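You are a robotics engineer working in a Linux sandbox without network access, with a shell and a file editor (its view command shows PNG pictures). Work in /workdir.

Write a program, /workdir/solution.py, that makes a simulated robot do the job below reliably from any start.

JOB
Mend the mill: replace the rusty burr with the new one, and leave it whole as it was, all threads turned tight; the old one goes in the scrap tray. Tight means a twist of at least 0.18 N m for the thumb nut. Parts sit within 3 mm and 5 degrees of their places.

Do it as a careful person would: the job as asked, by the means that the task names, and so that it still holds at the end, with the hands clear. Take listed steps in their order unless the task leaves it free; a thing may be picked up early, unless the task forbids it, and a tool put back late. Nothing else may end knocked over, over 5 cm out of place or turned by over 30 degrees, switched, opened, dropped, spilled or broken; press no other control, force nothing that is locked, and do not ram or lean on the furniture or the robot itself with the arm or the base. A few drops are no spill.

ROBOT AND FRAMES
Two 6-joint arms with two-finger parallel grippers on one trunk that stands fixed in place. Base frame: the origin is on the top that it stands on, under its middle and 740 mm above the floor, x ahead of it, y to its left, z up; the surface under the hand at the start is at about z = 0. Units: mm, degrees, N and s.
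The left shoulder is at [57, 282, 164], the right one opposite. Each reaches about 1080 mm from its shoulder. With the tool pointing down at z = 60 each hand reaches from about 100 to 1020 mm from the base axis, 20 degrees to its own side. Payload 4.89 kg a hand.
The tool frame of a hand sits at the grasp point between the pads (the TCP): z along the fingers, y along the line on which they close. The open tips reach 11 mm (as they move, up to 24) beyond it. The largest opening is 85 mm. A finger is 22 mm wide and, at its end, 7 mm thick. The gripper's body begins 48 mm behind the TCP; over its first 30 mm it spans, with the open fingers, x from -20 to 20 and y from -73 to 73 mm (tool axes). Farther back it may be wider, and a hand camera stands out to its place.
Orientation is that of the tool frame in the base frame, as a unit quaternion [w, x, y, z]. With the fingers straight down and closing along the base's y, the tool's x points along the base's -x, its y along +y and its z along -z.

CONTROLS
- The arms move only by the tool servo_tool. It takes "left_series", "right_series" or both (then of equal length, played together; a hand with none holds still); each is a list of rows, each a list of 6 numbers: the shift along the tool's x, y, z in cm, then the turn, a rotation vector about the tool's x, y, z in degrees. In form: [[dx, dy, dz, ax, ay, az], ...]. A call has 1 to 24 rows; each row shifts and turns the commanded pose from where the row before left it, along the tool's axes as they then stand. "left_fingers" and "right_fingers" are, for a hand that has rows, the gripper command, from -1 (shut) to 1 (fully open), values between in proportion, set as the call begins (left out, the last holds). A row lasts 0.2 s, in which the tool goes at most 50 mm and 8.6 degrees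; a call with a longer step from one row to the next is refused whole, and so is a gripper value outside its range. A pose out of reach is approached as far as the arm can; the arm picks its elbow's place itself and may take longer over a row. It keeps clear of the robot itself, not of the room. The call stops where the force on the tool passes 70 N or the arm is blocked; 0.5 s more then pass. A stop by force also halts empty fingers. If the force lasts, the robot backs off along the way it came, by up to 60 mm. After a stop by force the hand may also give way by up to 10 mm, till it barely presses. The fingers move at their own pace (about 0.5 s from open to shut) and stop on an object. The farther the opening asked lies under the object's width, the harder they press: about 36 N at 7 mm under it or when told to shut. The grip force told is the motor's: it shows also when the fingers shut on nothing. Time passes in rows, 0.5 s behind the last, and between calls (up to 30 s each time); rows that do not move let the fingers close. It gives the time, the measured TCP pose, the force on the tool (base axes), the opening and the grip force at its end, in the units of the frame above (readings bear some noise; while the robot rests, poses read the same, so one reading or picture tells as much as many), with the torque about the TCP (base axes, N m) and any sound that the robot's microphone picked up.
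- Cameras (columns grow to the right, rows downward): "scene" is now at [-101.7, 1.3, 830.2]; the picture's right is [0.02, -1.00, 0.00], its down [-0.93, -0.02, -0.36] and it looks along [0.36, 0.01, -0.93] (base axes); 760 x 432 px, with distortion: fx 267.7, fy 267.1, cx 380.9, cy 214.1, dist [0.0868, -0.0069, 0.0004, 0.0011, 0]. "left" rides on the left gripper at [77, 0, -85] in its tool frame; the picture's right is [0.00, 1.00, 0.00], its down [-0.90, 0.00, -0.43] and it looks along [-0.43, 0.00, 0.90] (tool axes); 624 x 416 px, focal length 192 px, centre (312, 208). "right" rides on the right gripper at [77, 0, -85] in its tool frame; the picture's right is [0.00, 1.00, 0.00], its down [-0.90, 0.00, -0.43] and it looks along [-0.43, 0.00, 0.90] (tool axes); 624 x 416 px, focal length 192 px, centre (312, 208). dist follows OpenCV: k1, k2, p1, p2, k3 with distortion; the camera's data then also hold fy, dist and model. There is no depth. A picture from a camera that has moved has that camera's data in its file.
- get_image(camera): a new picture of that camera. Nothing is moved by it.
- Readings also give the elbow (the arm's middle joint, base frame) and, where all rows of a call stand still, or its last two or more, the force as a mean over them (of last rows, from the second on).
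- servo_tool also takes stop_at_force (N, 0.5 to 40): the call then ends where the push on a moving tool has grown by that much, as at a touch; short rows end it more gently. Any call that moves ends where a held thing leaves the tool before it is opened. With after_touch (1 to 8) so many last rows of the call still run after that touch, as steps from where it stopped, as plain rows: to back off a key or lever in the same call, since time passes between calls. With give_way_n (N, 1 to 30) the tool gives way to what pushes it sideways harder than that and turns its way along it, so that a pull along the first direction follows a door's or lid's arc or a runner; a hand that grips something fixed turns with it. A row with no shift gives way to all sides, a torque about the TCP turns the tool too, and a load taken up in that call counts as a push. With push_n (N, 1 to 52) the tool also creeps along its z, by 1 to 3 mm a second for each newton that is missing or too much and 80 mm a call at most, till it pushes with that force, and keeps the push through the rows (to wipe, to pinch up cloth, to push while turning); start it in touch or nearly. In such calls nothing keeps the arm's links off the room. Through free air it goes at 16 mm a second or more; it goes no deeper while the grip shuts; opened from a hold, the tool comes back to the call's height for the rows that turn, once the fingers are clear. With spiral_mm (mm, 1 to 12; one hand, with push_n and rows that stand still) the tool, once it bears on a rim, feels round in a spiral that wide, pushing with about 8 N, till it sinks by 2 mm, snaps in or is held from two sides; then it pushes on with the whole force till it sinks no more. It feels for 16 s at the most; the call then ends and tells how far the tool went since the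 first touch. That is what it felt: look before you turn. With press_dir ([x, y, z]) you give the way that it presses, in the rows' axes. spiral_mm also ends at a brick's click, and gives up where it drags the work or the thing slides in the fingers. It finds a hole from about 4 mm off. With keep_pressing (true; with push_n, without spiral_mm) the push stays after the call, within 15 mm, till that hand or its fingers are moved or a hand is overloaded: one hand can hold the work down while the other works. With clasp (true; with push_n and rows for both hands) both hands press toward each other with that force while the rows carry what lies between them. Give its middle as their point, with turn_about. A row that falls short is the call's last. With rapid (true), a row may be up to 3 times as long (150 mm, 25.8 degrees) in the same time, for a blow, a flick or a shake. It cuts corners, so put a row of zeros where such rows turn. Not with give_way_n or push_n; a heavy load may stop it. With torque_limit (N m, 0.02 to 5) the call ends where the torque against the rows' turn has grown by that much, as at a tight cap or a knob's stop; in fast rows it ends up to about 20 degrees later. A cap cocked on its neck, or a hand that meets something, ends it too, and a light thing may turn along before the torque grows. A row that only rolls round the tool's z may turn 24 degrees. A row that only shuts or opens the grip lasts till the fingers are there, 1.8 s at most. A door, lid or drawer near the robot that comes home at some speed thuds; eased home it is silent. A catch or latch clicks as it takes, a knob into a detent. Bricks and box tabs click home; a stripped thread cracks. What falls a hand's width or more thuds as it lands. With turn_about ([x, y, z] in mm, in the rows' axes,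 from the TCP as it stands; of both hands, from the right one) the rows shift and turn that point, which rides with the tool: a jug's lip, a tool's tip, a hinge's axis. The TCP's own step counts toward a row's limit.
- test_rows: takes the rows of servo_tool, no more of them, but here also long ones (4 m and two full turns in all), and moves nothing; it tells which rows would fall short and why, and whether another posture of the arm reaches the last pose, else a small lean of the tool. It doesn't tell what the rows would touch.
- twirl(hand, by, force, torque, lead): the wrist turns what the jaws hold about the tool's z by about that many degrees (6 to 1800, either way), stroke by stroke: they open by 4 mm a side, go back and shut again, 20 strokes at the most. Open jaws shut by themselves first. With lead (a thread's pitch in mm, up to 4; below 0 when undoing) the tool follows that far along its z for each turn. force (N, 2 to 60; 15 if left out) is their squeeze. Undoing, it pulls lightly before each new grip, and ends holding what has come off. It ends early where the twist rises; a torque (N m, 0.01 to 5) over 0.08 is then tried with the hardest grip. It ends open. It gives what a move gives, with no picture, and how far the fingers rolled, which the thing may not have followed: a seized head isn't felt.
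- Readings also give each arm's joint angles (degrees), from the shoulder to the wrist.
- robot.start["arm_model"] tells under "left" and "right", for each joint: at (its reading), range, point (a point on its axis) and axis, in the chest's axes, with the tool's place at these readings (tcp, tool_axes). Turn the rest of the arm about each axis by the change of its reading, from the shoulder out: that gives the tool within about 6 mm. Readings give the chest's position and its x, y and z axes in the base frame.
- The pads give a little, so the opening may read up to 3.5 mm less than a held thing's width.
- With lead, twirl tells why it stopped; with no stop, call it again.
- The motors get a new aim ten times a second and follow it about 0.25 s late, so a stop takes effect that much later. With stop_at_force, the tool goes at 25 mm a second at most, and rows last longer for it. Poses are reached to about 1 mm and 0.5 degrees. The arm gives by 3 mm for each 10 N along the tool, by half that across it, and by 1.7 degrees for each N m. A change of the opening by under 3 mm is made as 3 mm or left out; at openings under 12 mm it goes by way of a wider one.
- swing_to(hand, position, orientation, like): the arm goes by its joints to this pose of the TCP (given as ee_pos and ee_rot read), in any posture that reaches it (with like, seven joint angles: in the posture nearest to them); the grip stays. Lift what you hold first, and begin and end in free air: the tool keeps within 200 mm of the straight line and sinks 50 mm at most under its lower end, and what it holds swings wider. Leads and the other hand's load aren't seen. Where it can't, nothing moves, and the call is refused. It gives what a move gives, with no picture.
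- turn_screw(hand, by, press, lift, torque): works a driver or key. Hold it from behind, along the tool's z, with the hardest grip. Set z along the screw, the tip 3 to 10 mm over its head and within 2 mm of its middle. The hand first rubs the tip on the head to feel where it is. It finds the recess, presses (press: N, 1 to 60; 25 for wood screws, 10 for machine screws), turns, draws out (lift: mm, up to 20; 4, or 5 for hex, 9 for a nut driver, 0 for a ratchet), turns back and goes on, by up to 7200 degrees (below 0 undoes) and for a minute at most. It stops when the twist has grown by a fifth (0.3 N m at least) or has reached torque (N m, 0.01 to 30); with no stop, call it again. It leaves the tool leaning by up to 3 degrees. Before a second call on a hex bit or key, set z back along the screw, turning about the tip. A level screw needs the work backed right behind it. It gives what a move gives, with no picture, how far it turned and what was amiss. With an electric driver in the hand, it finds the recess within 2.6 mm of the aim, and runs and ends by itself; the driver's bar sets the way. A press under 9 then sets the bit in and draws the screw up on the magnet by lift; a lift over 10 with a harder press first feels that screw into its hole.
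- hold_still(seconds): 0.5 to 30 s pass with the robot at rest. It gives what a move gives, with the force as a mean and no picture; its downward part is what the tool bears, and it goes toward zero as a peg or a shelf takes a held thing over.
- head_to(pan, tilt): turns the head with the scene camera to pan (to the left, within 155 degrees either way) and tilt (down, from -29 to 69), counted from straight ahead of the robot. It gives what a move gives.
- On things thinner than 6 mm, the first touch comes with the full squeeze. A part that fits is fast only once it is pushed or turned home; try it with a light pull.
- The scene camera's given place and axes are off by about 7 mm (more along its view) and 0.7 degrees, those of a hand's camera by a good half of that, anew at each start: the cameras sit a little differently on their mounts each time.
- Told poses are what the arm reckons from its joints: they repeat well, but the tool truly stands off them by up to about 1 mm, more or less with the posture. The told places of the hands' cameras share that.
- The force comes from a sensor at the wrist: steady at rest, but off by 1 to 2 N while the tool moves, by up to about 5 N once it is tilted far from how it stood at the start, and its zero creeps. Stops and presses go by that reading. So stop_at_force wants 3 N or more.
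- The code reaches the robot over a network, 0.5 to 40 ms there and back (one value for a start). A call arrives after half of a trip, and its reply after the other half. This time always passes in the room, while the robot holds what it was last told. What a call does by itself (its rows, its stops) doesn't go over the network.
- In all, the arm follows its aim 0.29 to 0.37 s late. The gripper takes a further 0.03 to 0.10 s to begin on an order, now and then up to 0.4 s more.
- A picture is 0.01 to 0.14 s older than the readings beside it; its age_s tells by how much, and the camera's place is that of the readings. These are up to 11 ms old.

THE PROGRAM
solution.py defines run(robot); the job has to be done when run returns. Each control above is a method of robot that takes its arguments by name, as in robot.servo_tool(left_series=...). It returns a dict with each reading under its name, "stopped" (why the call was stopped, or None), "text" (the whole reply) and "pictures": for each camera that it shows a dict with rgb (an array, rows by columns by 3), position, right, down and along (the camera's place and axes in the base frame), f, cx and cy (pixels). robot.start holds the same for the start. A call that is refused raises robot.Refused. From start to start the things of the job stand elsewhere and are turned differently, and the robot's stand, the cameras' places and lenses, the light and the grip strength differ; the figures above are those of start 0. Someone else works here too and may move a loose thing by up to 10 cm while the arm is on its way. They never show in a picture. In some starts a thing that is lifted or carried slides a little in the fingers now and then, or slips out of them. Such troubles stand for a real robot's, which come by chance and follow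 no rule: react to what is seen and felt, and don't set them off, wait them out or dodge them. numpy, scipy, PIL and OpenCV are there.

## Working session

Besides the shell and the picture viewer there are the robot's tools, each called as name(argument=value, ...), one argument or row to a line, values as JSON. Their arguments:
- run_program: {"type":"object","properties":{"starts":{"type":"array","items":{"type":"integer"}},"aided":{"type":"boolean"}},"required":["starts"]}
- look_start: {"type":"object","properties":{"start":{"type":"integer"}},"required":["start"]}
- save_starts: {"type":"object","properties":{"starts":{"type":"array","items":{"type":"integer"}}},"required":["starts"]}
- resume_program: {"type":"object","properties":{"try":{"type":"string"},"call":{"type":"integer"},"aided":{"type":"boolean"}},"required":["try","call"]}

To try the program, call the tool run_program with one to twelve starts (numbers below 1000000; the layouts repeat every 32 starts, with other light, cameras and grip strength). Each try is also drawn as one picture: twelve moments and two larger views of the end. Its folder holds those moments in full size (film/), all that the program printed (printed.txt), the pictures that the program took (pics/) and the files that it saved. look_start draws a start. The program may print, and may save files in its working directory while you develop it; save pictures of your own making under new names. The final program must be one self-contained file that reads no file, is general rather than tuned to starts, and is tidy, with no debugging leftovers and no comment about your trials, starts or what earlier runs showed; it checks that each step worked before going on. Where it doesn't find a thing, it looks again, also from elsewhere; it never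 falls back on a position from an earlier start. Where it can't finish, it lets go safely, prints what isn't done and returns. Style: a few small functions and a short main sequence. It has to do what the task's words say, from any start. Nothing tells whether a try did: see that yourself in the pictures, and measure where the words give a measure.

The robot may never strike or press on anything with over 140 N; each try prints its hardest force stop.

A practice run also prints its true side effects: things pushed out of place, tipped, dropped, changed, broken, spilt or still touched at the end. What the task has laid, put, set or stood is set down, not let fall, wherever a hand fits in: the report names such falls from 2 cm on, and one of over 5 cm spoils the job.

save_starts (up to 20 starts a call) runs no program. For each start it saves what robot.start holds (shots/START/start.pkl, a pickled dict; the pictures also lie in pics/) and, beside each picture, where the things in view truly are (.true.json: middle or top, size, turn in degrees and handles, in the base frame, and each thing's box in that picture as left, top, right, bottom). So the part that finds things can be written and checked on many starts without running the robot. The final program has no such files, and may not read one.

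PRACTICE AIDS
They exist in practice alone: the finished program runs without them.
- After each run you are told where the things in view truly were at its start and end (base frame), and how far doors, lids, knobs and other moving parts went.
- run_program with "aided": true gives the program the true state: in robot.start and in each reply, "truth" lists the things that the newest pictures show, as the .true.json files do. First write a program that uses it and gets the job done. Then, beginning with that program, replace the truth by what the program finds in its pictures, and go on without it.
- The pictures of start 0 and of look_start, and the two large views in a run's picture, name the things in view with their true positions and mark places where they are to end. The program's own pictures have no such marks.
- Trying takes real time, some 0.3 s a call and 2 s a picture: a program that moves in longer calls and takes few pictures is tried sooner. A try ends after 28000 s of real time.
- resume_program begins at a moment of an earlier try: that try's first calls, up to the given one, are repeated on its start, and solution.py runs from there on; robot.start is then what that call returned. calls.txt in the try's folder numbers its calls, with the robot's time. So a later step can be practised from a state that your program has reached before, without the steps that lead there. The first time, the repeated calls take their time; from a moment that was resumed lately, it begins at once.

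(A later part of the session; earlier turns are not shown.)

```bash
cd /workdir && cat src/6_handling.py
```

```text
# ---------------------------------------------------------------- picking up and setting down

# A tool pose in a part's frame. If the part can't be fitted with it, rest is how it is set down and then is the
# grasp after that. slack is how far the width in the fingers may be off.
Grasp = namedtuple("Grasp", "pose cost rest then slack", defaults=(None, None, 3.5))


def leaning(tools):
    return np.degrees(np.arccos(np.clip(-tools[..., 2, 2], -1, 1)))


def wrist_can(tools):
    """Which tool poses lean little enough and keep the wrist's last joint off its ends."""
    outward = tools[:, :2, 3] - ARM_BASE
    plane = np.degrees(np.arctan2(outward[:, 1], outward[:, 0]) - np.arcsin(134 / np.maximum(norm(outward, axis=1), 135)))
    return (leaning(tools) < 58) & (np.abs(plane - [heading(tool) for tool in tools]) < 160)


def fitting_grasps(part):
    """Grasps with which a part can be fitted to the mill."""
    for yaw in part.yaws:
        pose = turn(z=yaw) @ part.grip
        yield Grasp(pose, 0.1 * abs(heading(part.pose @ pose) - 85) + 0.3 * (part.period > 90) * abs((yaw + 90) % 180 - 90))


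def righting_grasps(part):
    """Slanted grasps at a part's waist, to set it down upright or, failing that, on its side."""
    level = np.degrees(np.arctan2(part.pose[2, 1], part.pose[2, 0])) if part.period == 0 else 0
    tip = finger_reach(part.width)
    for yaw, slant in product(level + np.array(part.flips), np.outer((10, 20, 35, 45, 55, 70, 90, 110, 125, 135, 145), (1, -1)).flat):
        waist, rest = frame(part.waist, yaw), turn(z=-yaw)
        then = turn(z=yaw - 180 if part.period < 180 else 0) @ part.grip
        if abs(slant) > 60:
            rest, then = turn(y=-90 * np.sign(slant)) @ rest, waist @ turn(y=190 + 45 * np.sign(slant)) @ frame((0, 0, 5 - tip))
        rest, slanted = on_table(part, rest), waist @ turn(y=180 + slant)
        for bite, shift in product((12, 8, 5, 2.5), (0, 4, -4)):
            yield Grasp(slanted @ frame((shift, 0, bite - tip)), 0.2 * abs(slant) - 2 * bite + abs(shift), rest, then)


def rough_grasps(part, proper):
    """Grasps at any turn, good enough to carry a part that is hemmed in to a place with room for a proper one."""
    tip, rest = finger_reach(part.width), on_table(part, part.pose)
    tools = rest @ [grasp.pose for grasp in proper]
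    efforts = [effort(grasp, 60) for grasp in proper] + grounding(tools, part.opening) + 1000 * (leaning(tools) > 57)
    for yaw, lean in product(range(-75, 196, 15), (0, 20, -20, 35, -35, 50, -50)):
        slanted = inv(part.pose) @ downward(apply(part.pose, part.waist), yaw) @ turn(y=lean)
        for bite, shift in product((8, 4), (0, 5, -5)):
            cost = 50 + 0.3 * abs(lean) - 2 * bite + 2 * abs(shift)
            yield Grasp(slanted @ frame((shift, 0, bite - tip)), cost, rest, proper[efforts.argmin()].pose, 0.6 * part.width)


def effort(grasp, detour):
    return grasp.cost + (0 if grasp.rest is None else detour * (1 + tilt(grasp.rest) / 90 + (grasp.slack > 5)))


def grounding(tools, opening):
    balls = hand_balls(tools, opening)
    return 200 * np.maximum(balls[..., 3] - balls[..., 2], 0).sum(-1)


def charged(grasps, costs, most):
    """The grasps with more costs added, less those that then cost too much."""
    return [grasp._replace(cost=grasp.cost + cost) for grasp, cost in zip(grasps, costs) if grasp.cost + cost < most]


def sound(part, grasps):
    """Charges grasps for fouling the part on the way in, and the table as it is set down."""
    grasps = list(grasps)
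    poses = np.array([grasp.pose for grasp in grasps])
    costs = grounding([np.eye(4) if grasp.rest is None else grasp.rest for grasp in grasps] @ poses, part.width)
    for back in (0, 6, 14, 24):
        fingers = placed_balls(poses @ frame((0, 0, -back)), finger_balls(part.opening))
        depth = fingers[..., 3] - part.shape.distance(fingers[..., :3])
        costs += (3 * np.maximum(depth + 1, 0) + 40 * np.maximum(depth - 0.5, 0)).sum(-1)
    return charged(grasps, costs, 800)


def roomy(bench, part, grasps):
    """Charges grasps for how much the hand is hemmed in, and for misses at the same place."""
    tools = part.pose @ np.reshape([grasp.pose for grasp in grasps], (-1, 4, 4))
    grasps, tools = compress(grasps, wrist_can(tools)), tools[wrist_can(tools)]
    ways = (tools @ frame((0, 0, -25)), part.opening), (tools, part.opening), (tools, part.width)
    costs = 10 * sum(bench.crowding(hand_balls(*way), 2, part, 0.007) for way in ways) + 0.3 * np.maximum(leaning(tools) - 45, 0)
    for missed in bench.missed:
        costs += 300 * close_to(tools, missed)
    return charged(grasps, costs, 2500)


def plan_grasp(bench, part):
    """The best grasp that the arm can reach."""
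    if part.mounted:
        return min(fitting_grasps(part), key=lambda grasp: abs(heading(part.pose @ grasp.pose) - heading(bench.mill.pose) - 180))
    proper, refused = sound(part, chain(fitting_grasps(part), righting_grasps(part))), []
    grasps = roomy(bench, part, proper + sound(part, rough_grasps(part, proper)))
    for grasp in sorted(grasps, key=lambda grasp: effort(grasp, 500 if part.parked else 60)):
        if not any(np.allclose(grasp.pose[:3, :3], other) for other in refused):
            if bench.hand.reaches(part.pose @ grasp.pose):
                return grasp
            refused.append(grasp.pose[:3, :3])
    raise Failure(f"the {part.name} lies where the hand cannot grip it")


def miss(bench, tool, reason):
    bench.missed.append(tool)
    raise Mishap(reason)


def approach(bench, part):
    """Brings the open hand over the part, until a look from there shows it where it was expected. Gives the grasp."""
    for _ in range(6):
        grasp, expected = plan_grasp(bench, part), part.pose
        if not bench.travel(expected @ grasp.pose @ frame((0, 0, -60 if part.mounted else -45)), part.opening):
            miss(bench, expected @ grasp.pose, f"the hand did not get to the {part.name}")
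        if bench.hand.read("width") < part.opening - 3:
            bench.hand.grip(part.opening)
        view = bench.look()
        if part.mounted and not bench.track(bench.mill, [view]):
            bench.find_moved(bench.mill)
        elif not bench.track(part, [view]):
            bench.missed.append(expected @ grasp.pose)
            bench.find_loose(part)
        elif np.abs(offset(expected, part.pose)).max() < 3:
            return grasp
    raise Mishap(f"the {part.name} did not stay in place")


def take(bench, part, grasp):
    hand, goal = bench.hand, part.pose @ grasp.pose
    hand.move(goal @ frame((0, 0, -38)))
    hand.move(goal, step=5, stop_at_force=8)
    if norm(offset(hand.pose(), goal)[:3]) > 4:
        miss(bench, goal, f"the fingers met something on their way to the {part.name}")
    if abs(hand.grip(0) - part.width) > grasp.slack:
        miss(bench, goal, f"the fingers missed the {part.name}")
    closing = hand.pose()[:3, 1]
    part.pose = frame(closing * (closing @ (hand.pose() - goal)[:3, 3])) @ part.pose
    if tilt(part.pose) < 5:
        bench.track(part, [bench.look()], 2)
    part.held, bench.missed = inv(hand.pose()) @ part.pose, []


def lift_off(bench, part):
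    """Lifts the gripped part straight up, clear of what it sat on."""
    hand, threaded = bench.hand, norm(part.pose[:2, 3] - bench.mill.pose[:2, 3]) < 20
    hand.load, part.mounted = part, False
    if hand.move(lifted(hand.aim, max(170 - part.pose[2, 3], 15) if threaded else 15), step=5, stop_at_force=20):
        raise Mishap(f"the {part.name} is caught")


def release(bench, part):
    hand = bench.hand
    part.pose, hand.load = hand.pose() @ part.held, None
    hand.grip(part.opening)
    hand.move(hand.aim @ frame((0, 0, -45)), step=15)


def back_off(bench):
    """Puts down what is held, lets go, and draws the hand away."""
    hand, part = bench.hand, bench.hand.load
    if part:
        hand.load = None
        hand.move(lifted(hand.aim, -(hand.pose() @ part.held)[2, 3]), step=5, stop_at_force=5)
        release(bench, part)
    elif hand.aim[2, 3] < 200:
        if hand.read("width") > 5:
            hand.grip(min(hand.read("width") + 8, 85))
        hand.move(hand.aim @ frame((0, 0, -45)), step=15)


def plan_spot(bench, part, rest, then):
    """A pose on the table, near by and with room round it, in which to set the held part down and grasp it again."""
    hand, grasp = bench.hand, inv(part.held)
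    places = np.mgrid[105:410:15, -270:440:15, 10:11].reshape(3, -1).T
    places = places[np.abs(norm(places[:, :2] - ARM_BASE, axis=1) - 557) < 293]
    places = places[bench.crowding(np.c_[places, np.full(len(places), 6)][:, None], 20, part, 0) == 0]
    if bench.hopper.mounted and bench.hopper_place is not None:
        places = places[HOPPER.distance(apply(inv(bench.hopper_place), places)) > part.shape.radius + 25]
    rest = frame((*-apply(rest, part.shape.middle)[:2], 0)) @ rest
    spots = np.array([frame((x, y, 0), yaw - heading(rest @ grasp)) @ rest for x, y, _ in places for yaw in range(-60, 181, 30)])
    costs = np.array([0.2 * norm(offset(hand.aim, tool)[:2]) + 0.05 * abs(heading(tool) - heading(hand.aim)) for tool in spots @ grasp])
    costs[~wrist_can(spots @ then)] = np.inf
    for some in np.array_split(np.arange(len(spots)), 8):
        placing, taking = hand_balls(spots[some] @ grasp, part.opening, part), hand_balls(spots[some] @ then, part.opening)
        costs[some] += bench.crowding(placing, 28, part, 0) + 30 * bench.crowding(np.hstack([placing, taking]), 7, part, 0.13)
    for _ in range(80):
        spot = spots[costs.argmin()]
        if hand.reaches(spot @ grasp) and hand.reaches(spot @ then):
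            return spot
        costs[close_to(spots, spot)] = np.inf
    raise Failure(f"there is no room for the {part.name}")


def set_down(bench, part, target, goal=None):
    """Sets the held part down gently, and checks that it rests at the target. A tool pose to do it with may be given."""
    hand, goal = bench.hand, target @ inv(part.held) if goal is None else goal
    if not bench.travel(lifted(goal, 18)):
        raise Mishap(f"the hand did not get to the place for the {part.name}")
    if not hand.move(lifted(goal, -5), step=4, stop_at_force=5):
        raise Mishap(f"the {part.name} did not touch down")
    release(bench, part)
    part.pose, part.parked = target, True
    if not bench.track(part, [bench.look()], 15):
        raise Mishap(f"the {part.name} did not stay where it was put")


def park(bench, part):
    set_down(bench, part, plan_spot(bench, part, np.eye(4), inv(part.held)))


def fetch(bench, part):
    """Picks the part up so that it can be fitted, setting it upright first if it has to."""
    for _ in range(6):
        grasp = approach(bench, part)
        take(bench, part, grasp)
        if part in bench.nuts and min(norm((bench.mill.pose @ nut.seat - part.pose)[:3, 3]) for nut in bench.nuts) < 12:
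            unscrew(bench, part)
        lift_off(bench, part)
        if grasp.rest is None:
            return
        set_down(bench, part, plan_spot(bench, part, grasp.rest, grasp.then))
    raise Mishap(f"the {part.name} is not upright")


def bring(bench, part, finish):
    """Fetches a part and finishes with it, and begins again after a mishap."""
    for _ in range(9):
        try:
            fetch(bench, part)
            return finish(bench, part)
        except Mishap as mishap:
            print(f"Trying again: {mishap}.")
            back_off(bench)
            if not part.mounted:
                bench.find_loose(part)
    raise Failure(f"the {part.name} could not be handled")
```

```bash
cd /workdir && cat src/7_job.py; ls src; cat src/8_*.py 2>/dev/null
```

```text
# ---------------------------------------------------------------- the job

STROKE = -80, 205
TIGHT = 0.27


def make_room(robot, hand):
    """Takes both hands away from the far side of the table, and raises the idle one."""
    idle = Hand(robot, "left")
    x, y, z = hand.aim[:3, 3]
    hand.move(downward((min(x, 290), y, max(z, 300)), 0))
    hand.move(STATIONS[1])
    x, y, z = idle.aim[:3, 3]
    idle.move(downward((min(x, 300), y, max(z, 400)), 0))
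    idle.move(downward((230, 235, 620), 0))


def measure_mill(bench):
    """Measures the mill, its parts and the error of the camera's mount from close by. Gives the pictures, if they bear it out."""
    hand, mill, crank, close, apparent = bench.hand, bench.mill, bench.crank, [], []
    rough = nearest_alike(bench.hopper.pose, frame(yaw=-90), 180)
    for yaw, height in ((20, 240), (120, 215), (200, 240), (heading(rough) + 180, 215)):
        hand.move(downward((*rough[:2, 3], height), yaw))
        close.append(bench.look())
        starts = sweep(HOPPER, [spun(rough, angle) for angle in range(-12, 13, 3)], close[-1:], [], 20, 1.5)
        apparent.append(at_height(best_fit(HOPPER, starts[:2], close[-1:])[1], 0))
    mill.pose = calibrate(bench.lens, [(BODY, np.eye(4)), (HOPPER, bench.hopper.seat), (CRANK, crank.seat @ turn(y=3))]
                          + [(NUT, nut.seat) for nut in bench.nuts], close, apparent)
    mill.pose = nearest_alike(mill.pose, frame(yaw=-90), 180)
    for part in (bench.hopper, bench.rusty, *bench.nuts):
        part.pose, part.mounted = mill.pose @ part.seat, True
    turned = [mill.pose @ crank.seat @ turn(z=angle) @ turn(y=3) for angle in range(0, 360, 3)]
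    score, pose = best_fit(CRANK, sweep(CRANK, turned, close, bench.others(), 2, 1)[:2], close, bench.others())
    if score < SURE or not bench.track(bench.hopper, close):
        return []
    crank.seat = crank.seat @ turn(z=heading(pose) - heading(mill.pose))
    crank.pose, bench.shaft.pose = pose, at_height(mill.pose @ crank.seat, 0)
    crank.mounted = bench.shaft.mounted = True
    return close


def find_mill(bench):
    """Finds the mill from above and measures it, afresh if that does not work out. Gives the pictures."""
    for _ in range(3):
        views, bench.lens = [], None
        for thing in bench.things:
            thing.pose, thing.mounted = None, False
        for station in STATIONS[:2]:
            bench.hand.move(station)
            views.append(bench.look())
        bench.find_stack([(bench.hopper, 100), (bench.mill, 0)], views)
        close = measure_mill(bench)
        if close:
            return views + close
    raise Failure("the mill does not look as expected")


def survey(bench):
    """Finds all things, and the free space between them."""
    make_room(bench.robot, bench.hand)
    views = find_mill(bench)
    bench.find_stack([(bench.block, 0), (bench.new, 20)], views)
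    bench.find_stack([(bench.tray, 0)], views)
    bench.space.carve(views, bench.others())


def keep_room(bench):
    """Chooses a place for the bulky hopper before the small parts take up the table."""
    hopper = bench.hopper
    hopper.held = inv(hopper.grip)
    bench.hopper_place = plan_spot(bench, hopper, np.eye(4), hopper.grip)


def regrip(hand, nut, yaw, height):
    """Takes a new grip on a nut that is on its stud, and gives the twist that the empty hand reads."""
    hand.grip(36)
    hand.play(roll(yaw - heading(hand.aim)) + rise(np.clip(height, 104, 110) + nut.grip[2, 3] - hand.aim[2, 3]) + STILL)
    slack = hand.read("moment")[2]
    if abs(hand.grip(0) - nut.width) > 3.5:
        raise Mishap("the thumb nut is not on its stud")
    return slack


def comes_off(hand, unloaded):
    """Pulls lightly at the gripped nut, then till it clears the stud, and tells whether it follows. If not, the hand goes back."""
    start = hand.aim
    for lift, most in ((4, 4.5), (8, 3)):
        hand.play(rise(4) + STILL * 3)
        hand.aim = lifted(start, lift)
        if unloaded - hand.read("mean force")[2] > most:
            hand.play(rise(-lift))
            return False
    return True


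def unscrew(bench, nut):
    """Turns the gripped nut off its stud. A stiff one gives only slowly at first, while the fingers slide round it."""
    hand, (low, high), height = bench.hand, STROKE, nut.pose[2, 3]
    for _ in range(60):
        regrip(hand, nut, low, height)
        unloaded = hand.read("mean force")[2]
        stiff = hand.play(roll(high - low), torque_limit=0.15)
        if stiff:
            hand.move(spun(hand.aim, high - heading(hand.aim)))
        else:
            height += (high - low) / 360
        nut.held = inv(hand.pose()) @ frame((*hand.pose()[:2, 3], 110), heading(hand.aim) + 180)
        if (stiff or height > 110.1) and comes_off(hand, unloaded):
            nut.pose = hand.pose() @ nut.held
            return
    raise Failure("a thumb nut does not come off")


def tighten(hand, nut):
    """Turns the nut on in small steps, and tells whether it got tight."""
    slack = regrip(hand, nut, 150, 104)
    for _ in range(30):
        hand.play(roll(-4) + STILL)
        if hand.read("moment")[2] - slack > TIGHT:
            return True
    return False


def screw_on(bench, nut):
    """Turns the nut down its stud until the twist rises at the end of the thread, and then tight."""
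    hand, (low, high), height = bench.hand, STROKE, 110
    hand.load = None
    for _ in range(16):
        regrip(hand, nut, high, height)
        stopped = hand.play(roll(low - high), torque_limit=0.1)
        height -= (high - heading(hand.aim)) / 360
        if stopped and height < 104.6 and tighten(hand, nut):
            return
    raise Mishap("the thumb nut does not get tight")


def measure_hold(bench, part, view):
    """The pose of the part in the hand, where it may have slid down or turned since it was gripped."""
    expected, others = view.tool @ part.held, bench.others(part)
    turns = (0, -4, 4, -8, 8) if part.period > 90 else (0,)
    starts = [lifted(spun(expected, angle), -slide) for slide in (0, 2, 4, 7, 10) for angle in turns]
    starts.sort(key=lambda start: -match(part.shape, start, [view], others))
    score, pose = best_fit(part.shape, starts[:4], [view], others, HELD)
    return inv(view.tool) @ pose if score > 0.25 else part.held


def seat_pose(bench, part):
    """Where the part has to go, turned the way that suits the hand best."""
    seat = bench.mill.pose @ part.seat
    if part is bench.crank:
        seat[:2, 3] = bench.shaft.pose[:2, 3]
    return nearest_alike(seat, downward((0, 0, 0), heading(bench.mill.pose) + 180) @ part.held, part.period)


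def hover(bench, part, height):
    """Holds the part over its seat, and gives the tool pose that seats it, going by a new picture."""
    hand = bench.hand
    for _ in range(4):
        expected = seat_pose(bench, part) @ inv(part.held)
        if norm(offset(hand.aim, expected)[:2]) > 8:
            bench.travel(lifted(expected, height))
        elif hand.move(lifted(expected, height), step=5, stop_at_force=part.force):
            return expected
        view = bench.look()
        if not bench.track(bench.mill, [view]):
            bench.find_moved(bench.mill)
            continue
        part.held = measure_hold(bench, part, view)
        goal = seat_pose(bench, part) @ inv(part.held)
        if np.abs(offset(hand.pose(), goal)[[0, 1, 5]]).max() < 2.5:
            return goal
        hand.move(at_height(goal, hand.aim[2, 3]))
    raise Mishap(f"the {part.name} cannot be lined up")


def insert(bench, part):
    """Lowers the held part onto its seat, feeling for it where it catches."""
    hand, extra = bench.hand, 6 if part in bench.nuts else 0
    if norm(part.seat[:2, 3]) < 20 and part.seat[2, 3] + part.entry < 166:
        hand.move(at_height(hover(bench, part, 172 - part.seat[2, 3]), hand.aim[2, 3]))
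    for _ in range(1 if part is bench.crank else 3):
        goal = lifted(hover(bench, part, part.entry + extra + 4), extra)
        hand.move(at_height(goal, hand.aim[2, 3]))
        hand.move(at_height(hand.aim, goal[2, 3] - 6), step=4, stop_at_force=part.force)
        for feeling in ({}, {"spiral_mm": 3}):
            if hand.pose()[2, 3] - goal[2, 3] > 2:
                hand.play(STILL * 2, push_n=part.force + 2, press_dir=(-hand.aim[2, :3]).tolist(), **feeling)
        if hand.pose()[2, 3] - goal[2, 3] < 2:
            return
        hand.move(at_height(hand.aim, goal[2, 3] + part.entry + 4), step=10)
    park(bench, part)
    if part is bench.crank:
        square_shaft(bench)
    raise Mishap(f"the {part.name} did not go home")


def check_seated(bench, part):
    """Checks by sight that the part sits at its place on the mill."""
    part.pose, part.mounted = nearest_alike(bench.mill.pose @ part.seat, part.pose, part.period), True
    views = [bench.look()]
    if not bench.track(bench.mill, views):
        views = look_from_both_sides(bench, 210)
    seat = part.pose
    if not bench.track(part, views, 4) or norm(offset(seat, part.pose)[:2]) > 3 or abs(offset(seat, part.pose)[5]) > 7:
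        part.mounted = False
        raise Mishap(f"the {part.name} does not sit right")


def fit_part(bench, part):
    insert(bench, part)
    if part in bench.nuts:
        screw_on(bench, part)
    release(bench, part)
    check_seated(bench, part)


def look_from_both_sides(bench, height):
    for _ in range(3):
        views = []
        for side in (-70, 70):
            yaw = np.clip(heading(bench.mill.pose) + 180 + side, -60, 190)
            bench.travel(downward((*bench.mill.pose[:2, 3], height), yaw), 64)
            views.append(bench.look())
        if bench.track(bench.mill, views):
            return views
        bench.find_moved(bench.mill)
    raise Failure("the mill does not stay in place")


def reach_shaft(bench):
    """Puts the open fingers round the shaft, and gives the tool pose at which they face its flats when it is square."""
    hand, shaft = bench.hand, bench.shaft
    for _ in range(3):
        views, others = look_from_both_sides(bench, 195), bench.others(shaft)
        square = nearest_alike(at_height(bench.mill.pose @ bench.crank.seat, 0), frame(yaw=-110), 60)
        shaft.pose = best_fit(SHAFT, sweep(SHAFT, [square], views, others, 3, 0.5), views, others)[1]
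        flats = downward((*shaft.pose[:2, 3], 177), heading(square) + 180)
        if bench.travel(lifted(flats, 18), 24) and not hand.move(flats, step=5, stop_at_force=8):
            return flats
    raise Failure("the fingers do not get round the shaft")


def square_shaft(bench):
    """Turns the shaft's hexagon so that the crank will point the way it did.

    A grip brings it onto its flats, unless the fingers meet its corners, and then they stay wider open.
    """
    hand, flats = bench.hand, reach_shaft(bench)
    for _ in range(4):
        hand.move(spun(flats, 30))
        across_corners = hand.grip(0)
        hand.grip(24)
        hand.move(flats)
        if hand.grip(0) < across_corners - 0.5:
            hand.grip(24)
            hand.move(lifted(hand.aim, 18))
            return
    raise Failure("the shaft does not turn square")


def level_crank(bench):
    """The crank has play on the shaft and droops when let go. Pressed down at its hub, it comes up again."""
    hand = bench.hand
    hub = frame((*bench.shaft.pose[:2, 3], 164.2), heading(bench.mill.pose @ bench.crank.seat))
    touch = hub @ turn(y=2) @ downward((0, 0, finger_reach(0)), 180)
    if bench.travel(lifted(touch, 14)) and hand.grip(0) < 2:
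        hand.move(lifted(touch, -4), step=2, stop_at_force=3)
        hand.bear(np.array([0, 0, 6]))
        hand.play([[0.06, 0, 0, 0, 0, 0]] * 3 + STILL * 3)
        hand.play(rise(0.17) * 20)
        hand.move(lifted(touch, 20), step=10)


def fit_crank(bench, crank):
    hand = bench.hand
    insert(bench, crank)
    hand.move(spun(hand.aim, offset(hand.pose() @ crank.held, bench.mill.pose @ crank.seat)[5]))
    release(bench, crank)
    for limit in (3.8, 3.8, 4, 4.3, 4.6):
        level_crank(bench)
        views, seat = look_from_both_sides(bench, 210), bench.mill.pose @ crank.seat
        starts = [lifted(seat, z) @ turn(z=yaw) @ turn(y=droop) for z in (0, 1.5) for yaw in (-3, 0, 3) for droop in (2, 4.5)]
        score, crank.pose = best_fit(CRANK, starts, views, bench.others(crank), (2, 2, 2, 5, 5, 5))
        error = offset(seat, crank.pose)
        crank.mounted = score > SURE and norm(error[:3]) < 4 and tilt(crank.pose) < 7
        if not crank.mounted:
            raise Mishap("the crank does not sit right")
        if norm(error[3:]) < limit:
            return
    raise Mishap("the crank hangs askew")


def roomiest(bench, choices, opening, thing):
    """Of several series of tool poses for handling a thing, the one that leaves most room and that the arm can reach."""
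    def cost(tools):
        return bench.crowding(hand_balls(tools, opening), 15, thing, 0.2).sum() + 0.1 * abs(heading(tools[0]) - 120)

    for tools in sorted(np.array(choices), key=cost):
        if wrist_can(tools).all() and all(bench.hand.reaches(tool) for tool in tools):
            return tools
    raise Failure("the scrap tray is out of reach")


def discard(bench, burr):
    """Sets the burr down in the middle of the scrap tray, with the tool upright, as there is little room there."""
    tray, height = bench.tray, -burr.shape.lowest(downward((0, 0, 0), 0) @ burr.held)
    for _ in range(3):
        target = lifted(tray.pose, 4)
        choices = [[target @ downward((0, 0, height), yaw)] for yaw in range(0, 360, 90)]
        goal, = roomiest(bench, choices, burr.opening, burr)
        bench.travel(lifted(goal, 80))
        if not bench.track(tray, [bench.look()], 36):
            bench.find_moved(tray)
        elif norm(offset(target, tray.pose)[:2]) < 6:
            return set_down(bench, burr, target, goal)
    raise Mishap("the scrap tray did not stay in place")


def scrap(bench):
    """Puts the rusty burr in the tray. Should it slip into a corner there, out of the fingers' reach, it may stay."""
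    burr = bench.rusty
    try:
        bring(bench, burr, discard)
    except Failure:
        if burr.pose is None or (np.abs(apply(inv(bench.tray.pose) @ burr.pose, burr.waist)) > (48, 38, 30)).any():
            raise


def restore_tray(bench):
    """Draws the tray back by one of its walls, if a falling part has knocked it far aside."""
    hand, tray, place = bench.hand, bench.tray, bench.tray_place
    walls = [turn(z=90 * side) @ downward((0, 48.1 + 10 * (side % 2), 36), yaw) for side in range(4) for yaw in (0, 180)]
    for _ in range(4):
        if place is None or norm(offset(tray.pose, place)[:2]) < 35 and abs(offset(tray.pose, place)[5]) < 20:
            return
        start, goal = roomiest(bench, [[tray.pose @ wall, place @ wall] for wall in walls], 24, tray)
        if bench.travel(lifted(start, 45), 24) and not hand.move(start, step=5, stop_at_force=8):
            hand.grip(0)
            hand.move(goal, step=5, stop_at_force=12)
            hand.grip(24)
        hand.move(lifted(hand.aim, 45))
        bench.find_moved(tray)
    raise Mishap("the scrap tray is out of place")


def run(robot):
    bench = Bench(robot)
    steps = [("finding the things", survey),
             ("finding room for the parts", keep_room),
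             ("taking off the crank", bring, bench.crank, park),
             *[("taking off a thumb nut", bring, nut, park) for nut in bench.nuts],
             ("taking off the hopper", bring, bench.hopper, park),
             ("putting the rusty burr in the scrap tray", scrap),
             ("fitting the new burr", bring, bench.new, fit_part),
             ("fitting the hopper", bring, bench.hopper, fit_part),
             *[("tightening a thumb nut", bring, nut, fit_part) for nut in bench.nuts],
             ("squaring the shaft", square_shaft),
             ("fitting the crank", bring, bench.crank, fit_crank),
             ("leaving the tray in its place", restore_tray)]
    try:
        while steps:
            _, action, *arguments = steps[0]
            action(bench, *arguments)
            steps.pop(0)
        print("The mill is mended.")
    except (Failure, Mishap, robot.Refused) as trouble:
        print(f"Stopped: {trouble}. Not done: {', '.join(step[0] for step in steps)}.")
        back_off(bench)
    bench.hand.move(at_height(bench.hand.aim, 300))
1_geometry.py
2_vision.py
3_hand.py
4_things.py
5_bench.py
6_handling.py
7_job.py
9_dev.py
```

```bash
cd /workdir && cat src/9_dev.py && cat sim.py && cat y0.py y1.py && ls runs | tail -40 && head -c 1500 runs/059_start217/calls.txt
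```

```text
# ---- development logging
import pickle, time, traceback, sys
LOG = []
def _caller():
    f = sys._getframe(2); names = []
    while f and len(names) < 3:
        if not f.f_code.co_name.startswith(('_', '<')): names.append(f.f_code.co_name)
        f = f.f_back
    return '<'.join(names)
class Spy:
    def __init__(s, robot): s.r = robot; s.start = robot.start; s.Refused = robot.Refused; s.t = 0; s.n = 0
    def get_image(s, **k):
        r = s.r.get_image(**k); s.n += 1
        LOG.append(dict(tag='pic', n=s.n, who=_caller(), t=s.t, pic={a: b for a, b in r['pictures']['right'].items() if a != 'rgb'}, truth=r.get('truth'),
                        p=BENCH[0].hand.pose()[:3, 3], R=BENCH[0].hand.pose()[:3, :3], w=float(BENCH[0].hand.read('width')),
                        things=[(t.name, None if t.pose is None else t.pose.copy()) for t in BENCH[0].things], corr=BENCH[0].lens and BENCH[0].lens.correction))
        return r
    def test_rows(s, **k):
        r = s.r.test_rows(**k); s.n += 1
        if 'every row' not in r['text']: LOG.append(dict(tag='test', n=s.n, t=s.t, text=r['text']))
        return r
    def servo_tool(s, **k):
        r = s.r.servo_tool(**k); s.n += 1; s.t = r['t']
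        ex = [l for l in r['text'].split('\n') if not l.startswith(('t:', 'left_', 'right_', 'chest', 'head pan', 'right joints', 'left joints'))]
        P = frame(r['right_ee_pos'], rotation=Rotation.from_quat(np.roll(r['right_ee_rot'], -1)).as_matrix())
        LOG.append(dict(tag='move', n=s.n, who=_caller(), t=r['t'], p=P[:3, 3], yaw=heading(P), lean=float(leaning(P)), F=r['right_force'], M=r['right_moment'], w=r['right_width'], ex=ex,
                        opt={a: b for a, b in k.items() if 'series' not in a}))
        return r
BENCH = []
_init, _best_fit, _run, _print = Bench.__init__, best_fit, run, print
def _bench_init(s, robot): _init(s, robot); BENCH[:] = [s]
Bench.__init__ = _bench_init
def best_fit(shape, poses, views, others=(), errors=FLAT):
    out = _best_fit(shape, poses, views, others, errors)
    name = [t.name for t in BENCH[0].things if t.shape is shape][0]
    LOG.append(dict(tag='fit', who=_caller(), name=name, score=out[0], pose=out[1], start=poses[0], t=BENCH[0].robot.t, n=BENCH[0].robot.n))
    return out
def print(*a):
    _print('[%.0f s, call %d]' % (BENCH[0].robot.t, BENCH[0].robot.n), *a); LOG.append(dict(tag='say', t=BENCH[0].robot.t, n=BENCH[0].robot.n, text=' '.join(map(str, a))))
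def run(robot):
    try: _run(Spy(robot))
    except Exception: _print(traceback.format_exc()[-900:])
    finally: pickle.dump(LOG, open('log.pkl', 'wb'))
"""Kinematic dry run of all carrying, scored against the true leaflet and other true things."""
from vt import *
import os
class Kin:
    Refused=RuntimeError
    def __init__(s,b): s.b=b;s.P=b.hand.pose();s.w=85.;s.rec=[];s.tag=''
    def test_rows(s,**k): return {'text':'every row'}
    def servo_tool(s,right_series,right_fingers=None,**o):
        if right_fingers is not None: s.w=max((right_fingers+1)*42.5,s.floor)
        for r in right_series:
            N=s.P@frame(10*np.array(r[:3]))@turn(*r[3:])
            for T in between(s.P,N,10)[1:]: s.rec.append((s.tag,hand_balls(T[None],s.w,s.b.hand.load)[0],s.b.others(s.b.hand.load,*s.skip)))
            s.P=N
        return {'right_ee_pos':s.P[:3,3],'right_ee_rot':np.roll(Rotation.from_matrix(s.P[:3,:3]).as_quat(),1),'right_width':s.w,'right_force':[0,0,0],'stopped':None,'text':''}
def truth_shapes(P):
    seen={}
    for p in P[:6]:
        for t in p['truth']:
            if t['name'] not in SH and 'centre' in t: seen[t['name'],tuple(t['centre'])]=t
    out=[]
    for t in seen.values():
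        a,b,h=t['size'];z0,z1=t['foot_top_z']
        if t['name']=='leaflet': rings=np.array([np.c_[box(a/2,b/2),[0]*4],np.c_[box(a/2,1),[h]*4]]);sh=Shape([(rings,'iron')],spacing=50)
        elif t['tilt']>45: sh=Shape([solid(box(h/2,b/2),(z0,z1))],spacing=50)
        else: sh=Shape([solid(box(a/2,b/2),(z0,z1))],spacing=50)
        out.append((t['name'],sh,frame((*t['centre'][:2],0),t['yaw'])))
    return out
def dry(run):
    L,P=load2(run);S=[p for p in P if 'survey' in p['who']]
    b,_,_=bench_at(run,P[len(S)]['n']);k=Kin(b);b.robot=b.hand.robot=k;k.floor=0;k.skip=();h=b.hand;spots=[]
    def get(part,mounted):
        part.mounted=mounted;g=plan_grasp(b,part);k.tag='to '+part.name;T=part.pose@g.pose
        b.travel(T@frame((0,0,-45)),part.opening);k.skip=(part,);h.move(T);k.floor=part.width;h.grip(0);part.held=inv(g.pose);k.tag='with '+part.name;lift_off(b,part);k.skip=()
        return g
    def put(part,goal):
        b.travel(lifted(goal,18));h.move(goal);k.floor=0;k.skip=(part,);release(b,part);k.skip=();part.parked=True
    b.hopper.mounted=True;keep_room(b);spots.append('r(%d,%d)'%tuple(b.hopper_place[:2,3].round()))
    for part in (b.crank,*b.nuts,b.hopper):
        get(part,True);sp=choose(b,part) if 'choose' in globals() else plan_spot(b,part,np.eye(4),inv(part.held));goal=sp@inv(part.held);B=hand_balls(goal[None],part.opening,part)[0];sure=(np.min([sh.distance(apply(inv(p),B[:,:3])) for sh,p in b.others(part)],0)-B[:,3]).min();put(part,goal)
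        n=len(k.rec)-8;B=k.rec[n][1]
        spots.append('%s(%d,%d,y%d)%d'%(part.name[0],*goal[:2,3].round(),round(heading(goal)),sure))
    get(b.rusty,True);height=-b.rusty.shape.lowest(downward((0,0,0),0)@b.rusty.held)
    goal,=roomiest(b,[[lifted(b.tray.pose,4)@downward((0,0,height),y)] for y in range(0,360,90)],64,b.rusty);put(b.rusty,goal)
    for part in (b.new,b.hopper,*b.nuts,b.crank):
        g=get(part,False)
        if g.rest is not None: spots.append('REGRIP '+part.name)
        goal=seat_pose(b,part)@inv(part.held);b.travel(lifted(goal,max(172-part.seat[2,3],25)));h.move(goal);k.floor=0;release(b,part)
    T=truth_shapes(P);worst={'z':[int(max(B[0,2] for tag,B,_ in k.rec if tag=='with '+n)+11) for n in ('crank','thumb nut','hopper','new burr')]}
    for tag,B,oth in k.rec:
        for name,sh,p in T:
            d=sh.distance(apply(inv(p),B[:,:3]))-B[:,3];key='leaf' if name=='leaflet' else 'other'
            if d.min()<worst.get(key,(99,))[0]: worst[key]=(round(d.min()),tag,int(d.argmin()))+((B[d.argmin()].round().tolist(),round((b.space.distance(B[:,:3])-B[:,3])[d.argmin()]),p[:2,3].tolist(),round(heading(p))) if os.environ.get('V') else ())
    return spots,worst
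if __name__=='__main__':
    runs={}
    for r in sorted(glob.glob('runs/029_start2[38]')+glob.glob('runs/02[357]_start*')+glob.glob('runs/03[158]_start*')):
        if os.path.exists(r+'/log.pkl'): runs[int(r.split('start')[1])%32]=r
    sel=[runs[n] for n in sorted(runs)[int(sys.argv[1])::2]] if sys.argv[1] in '01' else ['runs/'+a for a in sys.argv[1:]]
    for r in sel:
        t=time.time()
        try: s,w=dry(r);print(int(r.split('start')[1])%32,r[5:],*s,w,'%.0fs'%(time.time()-t),flush=True)
        except Failure as e: print(r,'FAIL',e,flush=True)

def tools(robot):
    hand = Hand(robot, "right")
    def truth():
        r = robot.get_image(camera='right')
        return [(t['centre'], t['yaw']) for t in r.get('truth', []) if t['name'] == 'thumb nut' and t['centre'][2] > 100]
    def say(*a):
        print('%.1f' % hand.reply['t'], hand.pose()[:3, 3].round(1), 'y%.1f' % heading(hand.pose()), 'F', hand.read('force'), 'Mz', hand.read('moment')[2], 'w', hand.read('width'), 'g', hand.read('grip_force'), *a)
    return hand, truth, say
def span_of(tool):
    end = hand_balls(tool[None], 40)[0, -6, :3]
    return norm(end - np.r_[ARM_BASE, 163])
def run(robot):
    hand, truth, say = tools(robot)
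    a = hand.aim
    print(repr(a.round(4).tolist()), 'span', span_of(a))
    def test(name, stops, step=6):
        rows = sum((rows_along(between(a, b, 45, step)) for a, b in zip(stops, stops[1:])), [])
        print(name, len(rows), 'span %.0f' % span_of(stops[-1]), robot.test_rows(right_series=rows)['text'][11:110].replace('\n', ' '))
    for d in ((30, 0, 0), (-30, 0, 0), (0, 30, 0), (0, -30, 0), (0, 0, -10), (0, 30, 30), (30, 0, 30)):
        test(str(d), [a, frame(d) @ a])
    test('back', [a, a @ frame((0, 0, -45))])
    test('upright', [a, downward(a[:3, 3], heading(a))])
    for y in (10, 20, 30, 45, 60, 80):
        b = frame((0, y, 0)) @ a
        test('y%d then up' % y, [a, b, lifted(b, 180)], 10)
041_start208
041_start209
041_start210
041_start211
041_start212
041_start213
042_start208
043_start208
044_start208
045_start208
046_start208
047_start208
048_start208
049_start208
050_start208
051_start208
052_start202
052_start208
052_start211
052_start213
053_start211
054_start211
055_start211
056_start208
057_start211
058_start208
059_start214
059_start215
059_start216
059_start217
059_start218
059_start219
059_start220
059_start221
059_start222
059_start223
059_start224
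059_start225
060_start217
061_start217
1 1.6 s servo_tool
2 4.0 s servo_tool
3 5.5 s servo_tool
4 8.6 s servo_tool
5 10.9 s servo_tool
6 10.9 s get_image
7 14.6 s servo_tool
8 14.7 s get_image
9 23.4 s servo_tool
10 23.4 s get_image
11 27.8 s servo_tool
12 27.8 s get_image
13 31.8 s servo_tool
14 31.8 s get_image
15 37.0 s servo_tool
16 37.0 s get_image
17 67.0 s test_rows
18 67.1 s test_rows
19 68.2 s servo_tool
20 69.3 s servo_tool
21 70.4 s servo_tool
22 70.4 s get_image
23 73.0 s servo_tool
24 75.5 s servo_tool
25 77.0 s servo_tool
26 77.0 s get_image
27 79.7 s servo_tool
28 83.5 s test_rows
29 83.5 s test_rows
30 84.6 s servo_tool
31 86.7 s servo_tool
32 89.1 s servo_tool
33 91.0 s servo_tool
34 92.3 s servo_tool
35 94.0 s servo_tool
36 94.0 s get_image
37 96.6 s servo_tool
38 99.0 s servo_tool
39 100.1 s servo_tool
40 100.1 s get_image
41 102.0 s servo_tool
42 104.5 s servo_tool
43 106.0 s servo_tool
44 106.0 s get_image
45 107.9 s servo_tool
46 110.4 s servo_tool
47 111.7 s servo_tool
48 114.8 s servo_tool
49 116.6 s servo_tool
50 120.1 s servo_tool
51 121.4 s servo_tool
52 125.4 s servo_tool
53 127.3 s servo_tool
54 130.8 s servo_tool
55 132.1 s servo_tool
56 135.6 s servo_tool
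57 137.4 s servo_tool
58 140.9 s servo_tool
59 142.2 s servo_tool
60 145.7 s servo_tool
61 147.4 s servo_tool
62 150.9 s servo_tool
63 152.3 s servo_tool
64 155.4 s servo_tool
65 157.1 s servo_tool
66 160.6 s servo_tool
67 161.9 s servo_tool
68 165.0 s servo_tool
69 166.8 s servo_tool
70 170.3 s servo_tool
71 171.6 s servo_tool
72 1
```

```bash
cd /workdir && cat src/2_vision.py && cat runs/059_start225/printed.txt && ls runs/059_start225 runs/059_start225/pics | head -120
```

```text
# ---------------------------------------------------------------- pictures

# Expected errors of a pose (x, y, z and turns about them) when it is fitted to pictures.
FLAT = (5, 5, 0.02, 0.005, 0.005, 5)
FREE = (5, 5, 5, 5, 5, 5)
HELD = (0.2, 0.2, 3, 1, 1, 4)
DIRECTIONS = 12


def chroma(rgb):
    logs = np.log(cv2.GaussianBlur(rgb, (0, 0), 0.6) + 8)
    return np.dstack([logs[..., 0] - logs[..., 1], logs[..., 1] - logs[..., 2], logs.max(2)])


def salience(slope, level):
    """How surely a change of colour at this brightness is an edge, from 0 to 1."""
    return slope ** 2 / (slope ** 2 + (0.1 * (level + 60)) ** 2)


class Lens:
    """What is learnt about the hand camera: the error of its mount, and the table's colour in it."""

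    def __init__(self, picture):
        colours = chroma(picture["rgb"].astype(np.float32))[20:220, 150:470].reshape(-1, 3)
        lit = (colours[:, 2] > np.median(colours[:, 2])) & (colours[:, 0] < np.percentile(colours[:, 0], 60))
        self.table, self.correction = np.median(colours[lit], axis=0), np.eye(4)


class View:
    """A picture of the hand camera, with maps of its colours and edge directions."""

    def __init__(self, picture, lens, tool, opening):
        self.lens, self.tool, self.gripper = lens, tool, gripper_shape(opening)
        self.rgb = picture["rgb"].astype(np.float32)
        self.focus, self.centre = picture["f"], np.array([picture["cx"], picture["cy"]]) - 0.5
        self.size = np.array(self.rgb.shape[1::-1])
        axes = Rotation.from_matrix(np.array([picture["right"], picture["down"], picture["along"]]).T)
        self.told = frame(picture["position"], rotation=axes.as_matrix())
        colours = chroma(self.rgb) - lens.table
        inside = [np.minimum(colours - low, high - colours) * [12, 12, 4] + 0.5 for low, high in COLOURS.values()]
        self.colours = np.clip(np.min(inside, axis=3), 0, 1).astype(np.float16)
        self.glare = 0.7 * (self.rgb[..., :2].min(2) > 240).astype(np.float16)
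        soft = cv2.GaussianBlur(self.rgb, (0, 0), 0.6)
        dx, dy = cv2.Sobel(soft, -1, 1, 0, scale=0.2), cv2.Sobel(soft, -1, 0, 1, scale=0.2)
        slope = np.hypot(norm(dx, axis=2), norm(dy, axis=2))
        double = np.arctan2(2 * (dx * dy).sum(2), (dx * dx - dy * dy).sum(2))
        strength = salience(slope, norm(soft, axis=2)) * (slope >= 0.6 * cv2.dilate(slope, np.ones((3, 3))))
        maps = [strength * (0.5 + 0.5 * np.cos(double - 2 * np.pi * k / DIRECTIONS)) ** 6 for k in range(DIRECTIONS)]
        self.edges = np.array([cv2.GaussianBlur(cv2.dilate(m, np.ones((2, 2))), (0, 0), 0.8) for m in maps], np.float16)

    def camera(self):
        return self.told @ self.lens.correction

    def project(self, points):
        local = apply(inv(self.camera()).astype(points.dtype), points)
        return local[..., :2] * (self.focus / np.maximum(local[..., 2:], 1.0)) + self.centre.astype(points.dtype)

    def sample(self, maps, layer, points):
        pixels = (self.project(points) + 0.5).astype(np.int32)
        column, row = np.clip(pixels[..., 0], 0, self.size[0] - 1), np.clip(pixels[..., 1], 0, self.size[1] - 1)
        return maps.ravel().take((layer * self.size[1] + row) * self.size[0] + column).astype(np.float32)

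    def colour(self, name, points):
        return self.sample(self.colours, list(COLOURS).index(name), points)

    def clear(self, points, others=()):
        """Which points lie in the picture, hidden neither by the gripper nor by other things."""
        pixels, eye = self.project(points), self.camera()[:3, 3]
        clear = ((pixels > 3) & (pixels < self.size - 4)).all(1)
        nearer = points + 2 * unit(eye - points)
        for shape, pose in [(self.gripper, self.tool), *others]:
            back = inv(pose)
            clear[clear] = ~shape.hides(apply(back, eye), apply(back, nearer[clear]), 0.7)
        return clear

    def ground(self, points):
        """Where the lines of sight through points meet the table."""
        eye = self.camera()[:3, 3]
        return eye + (points - eye) * eye[2] / np.maximum(eye[2] - points[:, 2:], 1)

    def outline(self, shape, pose, others=(), most=1000):
        """The edge samples that should show: their numbers, places, pixels and normals in the picture."""
        index = shape.seen_edges(apply(inv(pose), self.camera()[:3, 3]))
        index = index[::len(index) // most + 1]
        index = index[self.clear(apply(pose, shape.points[index]), others)]
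        points = apply(pose, shape.points[index])
        pixels = self.project(points)
        along = self.project(points + shape.tangents[index] @ pose[:3, :3].T) - pixels
        return index, points, pixels, unit(along)[:, ::-1] * [1, -1]

    def edge_offsets(self, pixels, normals, reach):
        """How far along each normal the nearest clear edge lies, and how clear it is."""
        steps = np.arange(-reach - 1.5, reach + 1.6, 0.5)
        profile = 0
        for shift in (-0.8, 0, 0.8):
            at = (pixels + shift * normals[:, ::-1] * [1, -1])[:, None] + steps[:, None] * normals[:, None]
            profile = profile + cv2.remap(self.rgb, at.astype(np.float32), None, cv2.INTER_CUBIC) / 3
        slope = norm(profile[:, 3:] - profile[:, :-3], axis=2)
        level = norm(profile[:, 3:] + profile[:, :-3], axis=2)[:, 1:-1] / 2
        before, peak, after = slope[:, :-2], slope[:, 1:-1], slope[:, 2:]
        place = steps[2:-3] + 0.25 + np.clip(0.25 * (after - before) / np.maximum(2 * peak - before - after, 1e-6), -1, 1)
        strength = np.where((peak >= before) & (peak > after), salience(peak, level), 0)
        best = np.arange(len(pixels)), (strength * np.exp(-0.5 * (place / reach) ** 2)).argmax(1)
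        return place[best], strength[best]

    def equations(self, shape, pose, others, reach):
        """Weighted edge offsets, and how they depend on a step of the thing and on one of the camera."""
        index, points, pixels, normals = self.outline(shape, pose, others)
        if not len(index):
            return np.zeros((0, 13))
        offsets, strength = self.edge_offsets(pixels, normals, reach)
        rates = np.stack([((self.project(points + step) - pixels) * normals).sum(1) / 0.01 for step in np.eye(3) * 0.01], 1)
        camera = self.camera()
        turning = [np.radians(np.cross(points - origin[:3, 3], rates)) for origin in (pose, camera)]
        rows = np.c_[rates, turning[0], -rates @ camera[:3, :3], -turning[1] @ camera[:3, :3], offsets]
        return rows * (np.sqrt(strength) / (1 + (offsets / (0.35 * reach)) ** 2))[:, None]


def fit(shape, pose, views, others=(), errors=FLAT, reaches=(3, 3, 2, 2, 1.5, 1.5, 1.5)):
    """Refines a pose so that the shape's edges lie on those of the pictures."""
    prior, stiffness = pose, 1 / np.square(errors)
    for reach in reaches:
        rows = np.vstack([view.equations(shape, pose, others, reach) for view in views])
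        rates = rows[:, :6]
        wanted = rates.T @ rows[:, 12] + stiffness * offset(pose, prior)
        pose = nudged(pose, np.linalg.solve(rates.T @ rates + np.diag(stiffness), wanted))
    return pose


def match(shape, pose, views, others=()):
    """How well edges and colours bear out a pose, from 0 to 1."""
    edges, colours = [np.zeros(4)], [np.zeros(1)]
    for view in views:
        index, _, pixels, normals = view.outline(shape, pose, others)
        if len(index):
            offsets, strength = view.edge_offsets(pixels, normals, 1.5)
            edges.append(strength * np.exp(-0.5 * (offsets / 0.6) ** 2))
            index = index[shape.colour[index] >= 0]
            inner = apply(pose, shape.inner[index])
            colours.append(np.maximum(view.sample(view.colours, shape.colour[index], inner), view.sample(view.glare, 0, inner)))
    return np.concatenate(edges).mean() * min(1.0, 0.3 + np.concatenate(colours).mean())


def sweep(shape, poses, views, others, reach, step, rises=0):
    """Shifts each pose over a grid, and gives the best shift of each, the likeliest first. Coarse grids go by colour alone."""
    line = np.arange(-(reach // step), reach // step + 1) * step
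    shifts = np.stack(np.meshgrid(line, line, rises), -1).reshape(-1, 1, 3).astype(np.float32)
    found = []
    for pose in poses:
        edges, colours = [np.zeros((len(shifts), 4))], [np.zeros((len(shifts), 1))]
        for view in views:
            index, points, _, normals = view.outline(shape, pose, others, 90)
            if step <= 3:
                direction = np.round(np.arctan2(normals[:, 1], normals[:, 0]) / np.pi * DIRECTIONS).astype(int) % DIRECTIONS
                edges.append(view.sample(view.edges, direction, points.astype(np.float32) + shifts))
            index = index[shape.colour[index] >= 0][::3 if step <= 3 else 1]
            inner = apply(pose, shape.inner[index]).astype(np.float32)
            colours.append(view.sample(view.colours, shape.colour[index], inner + shifts))
        scores = np.hstack(colours).mean(1)
        if step <= 3:
            scores = np.hstack(edges).mean(1) * np.minimum(1, 0.3 + scores)
        scores *= shape.lowest(pose) + shifts[:, 0, 2] > -step - 1
        found.append((scores.max(), frame(shifts[scores.argmax(), 0]) @ pose))
    return [pose for _, pose in sorted(found, key=lambda item: -item[0])]


def best_fit(shape, poses, views, others=(), errors=FLAT):
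    fitted = [fit(shape, pose, views, others, errors) for pose in poses]
    return max(((match(shape, pose, views, others), pose) for pose in fitted), key=lambda item: item[0])


def calibrate(lens, shapes, views, poses):
    """Finds the error of the camera's mount from views of one assembly, each with its apparent pose."""
    lateral = np.vstack([np.c_[np.eye(2), -view.camera()[:2, :3] @ inv(view.told)[:3, :3] @ view.tool[:3, :2]] for view in views])
    solution = np.linalg.lstsq(lateral, np.concatenate([pose[:2, 3] for pose in poses]), rcond=None)[0]
    lens.correction = frame(inv(views[0].told)[:3, :3] @ views[0].tool[:3, :2] @ solution[2:])
    yaw = heading(poses[0]) + np.median([offset(poses[0], pose)[5] for pose in poses])
    pose = frame((*solution[:2], 0), yaw)
    stiffness = 1 / np.square([*FLAT, 4, 4, 4, 0.4, 0.4, 0.4])
    for reach in (5, 5, 4, 4, 3, 3, 2, 2, 1.5, 1.5, 1.5):
        placed = [(shape, pose @ seat) for shape, seat in shapes]
        rows = np.vstack([view.equations(*placed[i], placed[:i] + placed[i + 1:], reach) for view in views for i in (0, 1)])
        rates = rows[:, :12]
        wanted = rates.T @ rows[:, 12] - stiffness * np.r_[np.zeros(6), offset(np.eye(4), lens.correction)]
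        step = np.linalg.solve(rates.T @ rates + np.diag(stiffness), wanted)
        pose, lens.correction = nudged(pose, step[:6] * [1, 1, 0, 0, 0, 1]), nudged(lens.correction, step[6:])
    return pose
Trying again: the hopper does not sit right.
Trying again: the hopper does not sit right.
Trying again: the hopper does not sit right.
Trying again: the hopper does not sit right.
The mill is mended.
runs/059_start225:
calls.txt
film
film.png
pics
printed.txt
solution.py

runs/059_start225/pics:
000_left.json
000_left.png
000_right.json
000_right.png
000_scene.json
000_scene.png
007_right.json
007_right.png
010_right.json
010_right.png
013_right.json
013_right.png
015_right.json
015_right.png
018_right.json
018_right.png
020_right.json
020_right.png
027_right.json
027_right.png
032_right.json
032_right.png
045_right.json
045_right.png
049_right.json
049_right.png
054_right.json
054_right.png
107_right.json
107_right.png
112_right.json
112_right.png
116_right.json
116_right.png
166_right.json
166_right.png
169_right.json
169_right.png
174_right.json
174_right.png
185_right.json
185_right.png
190_right.json
190_right.png
194_right.json
194_right.png
202_right.json
202_right.png
207_right.json
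207_right.png
215_right.json
215_right.png
223_right.json
223_right.png
228_right.json
228_right.png
235_right.json
235_right.png
238_right.json
238_right.png
242_right.json
242_right.png
249_right.json
249_right.png
255_right.json
255_right.png
260_right.json
260_right.png
265_right.json
265_right.png
268_right.json
268_right.png
276_right.json
276_right.png
282_right.json
282_right.png
284_right.json
284_right.png
286_right.json
286_right.png
289_right.json
289_right.png
292_right.json
292_right.png
294_right.json
294_right.png
300_right.json
300_right.png
304_right.json
304_right.png
317_right.json
317_right.png
322_right.json
322_right.png
326_right.json
326_right.png
331_right.json
331_right.png
335_right.json
335_right.png
342_right.json
342_right.png
348_right.json
348_right.png
351_right.json
351_right.png
354_right.json
354_right.png
356_right.json
356_right.png
359_right.json
```

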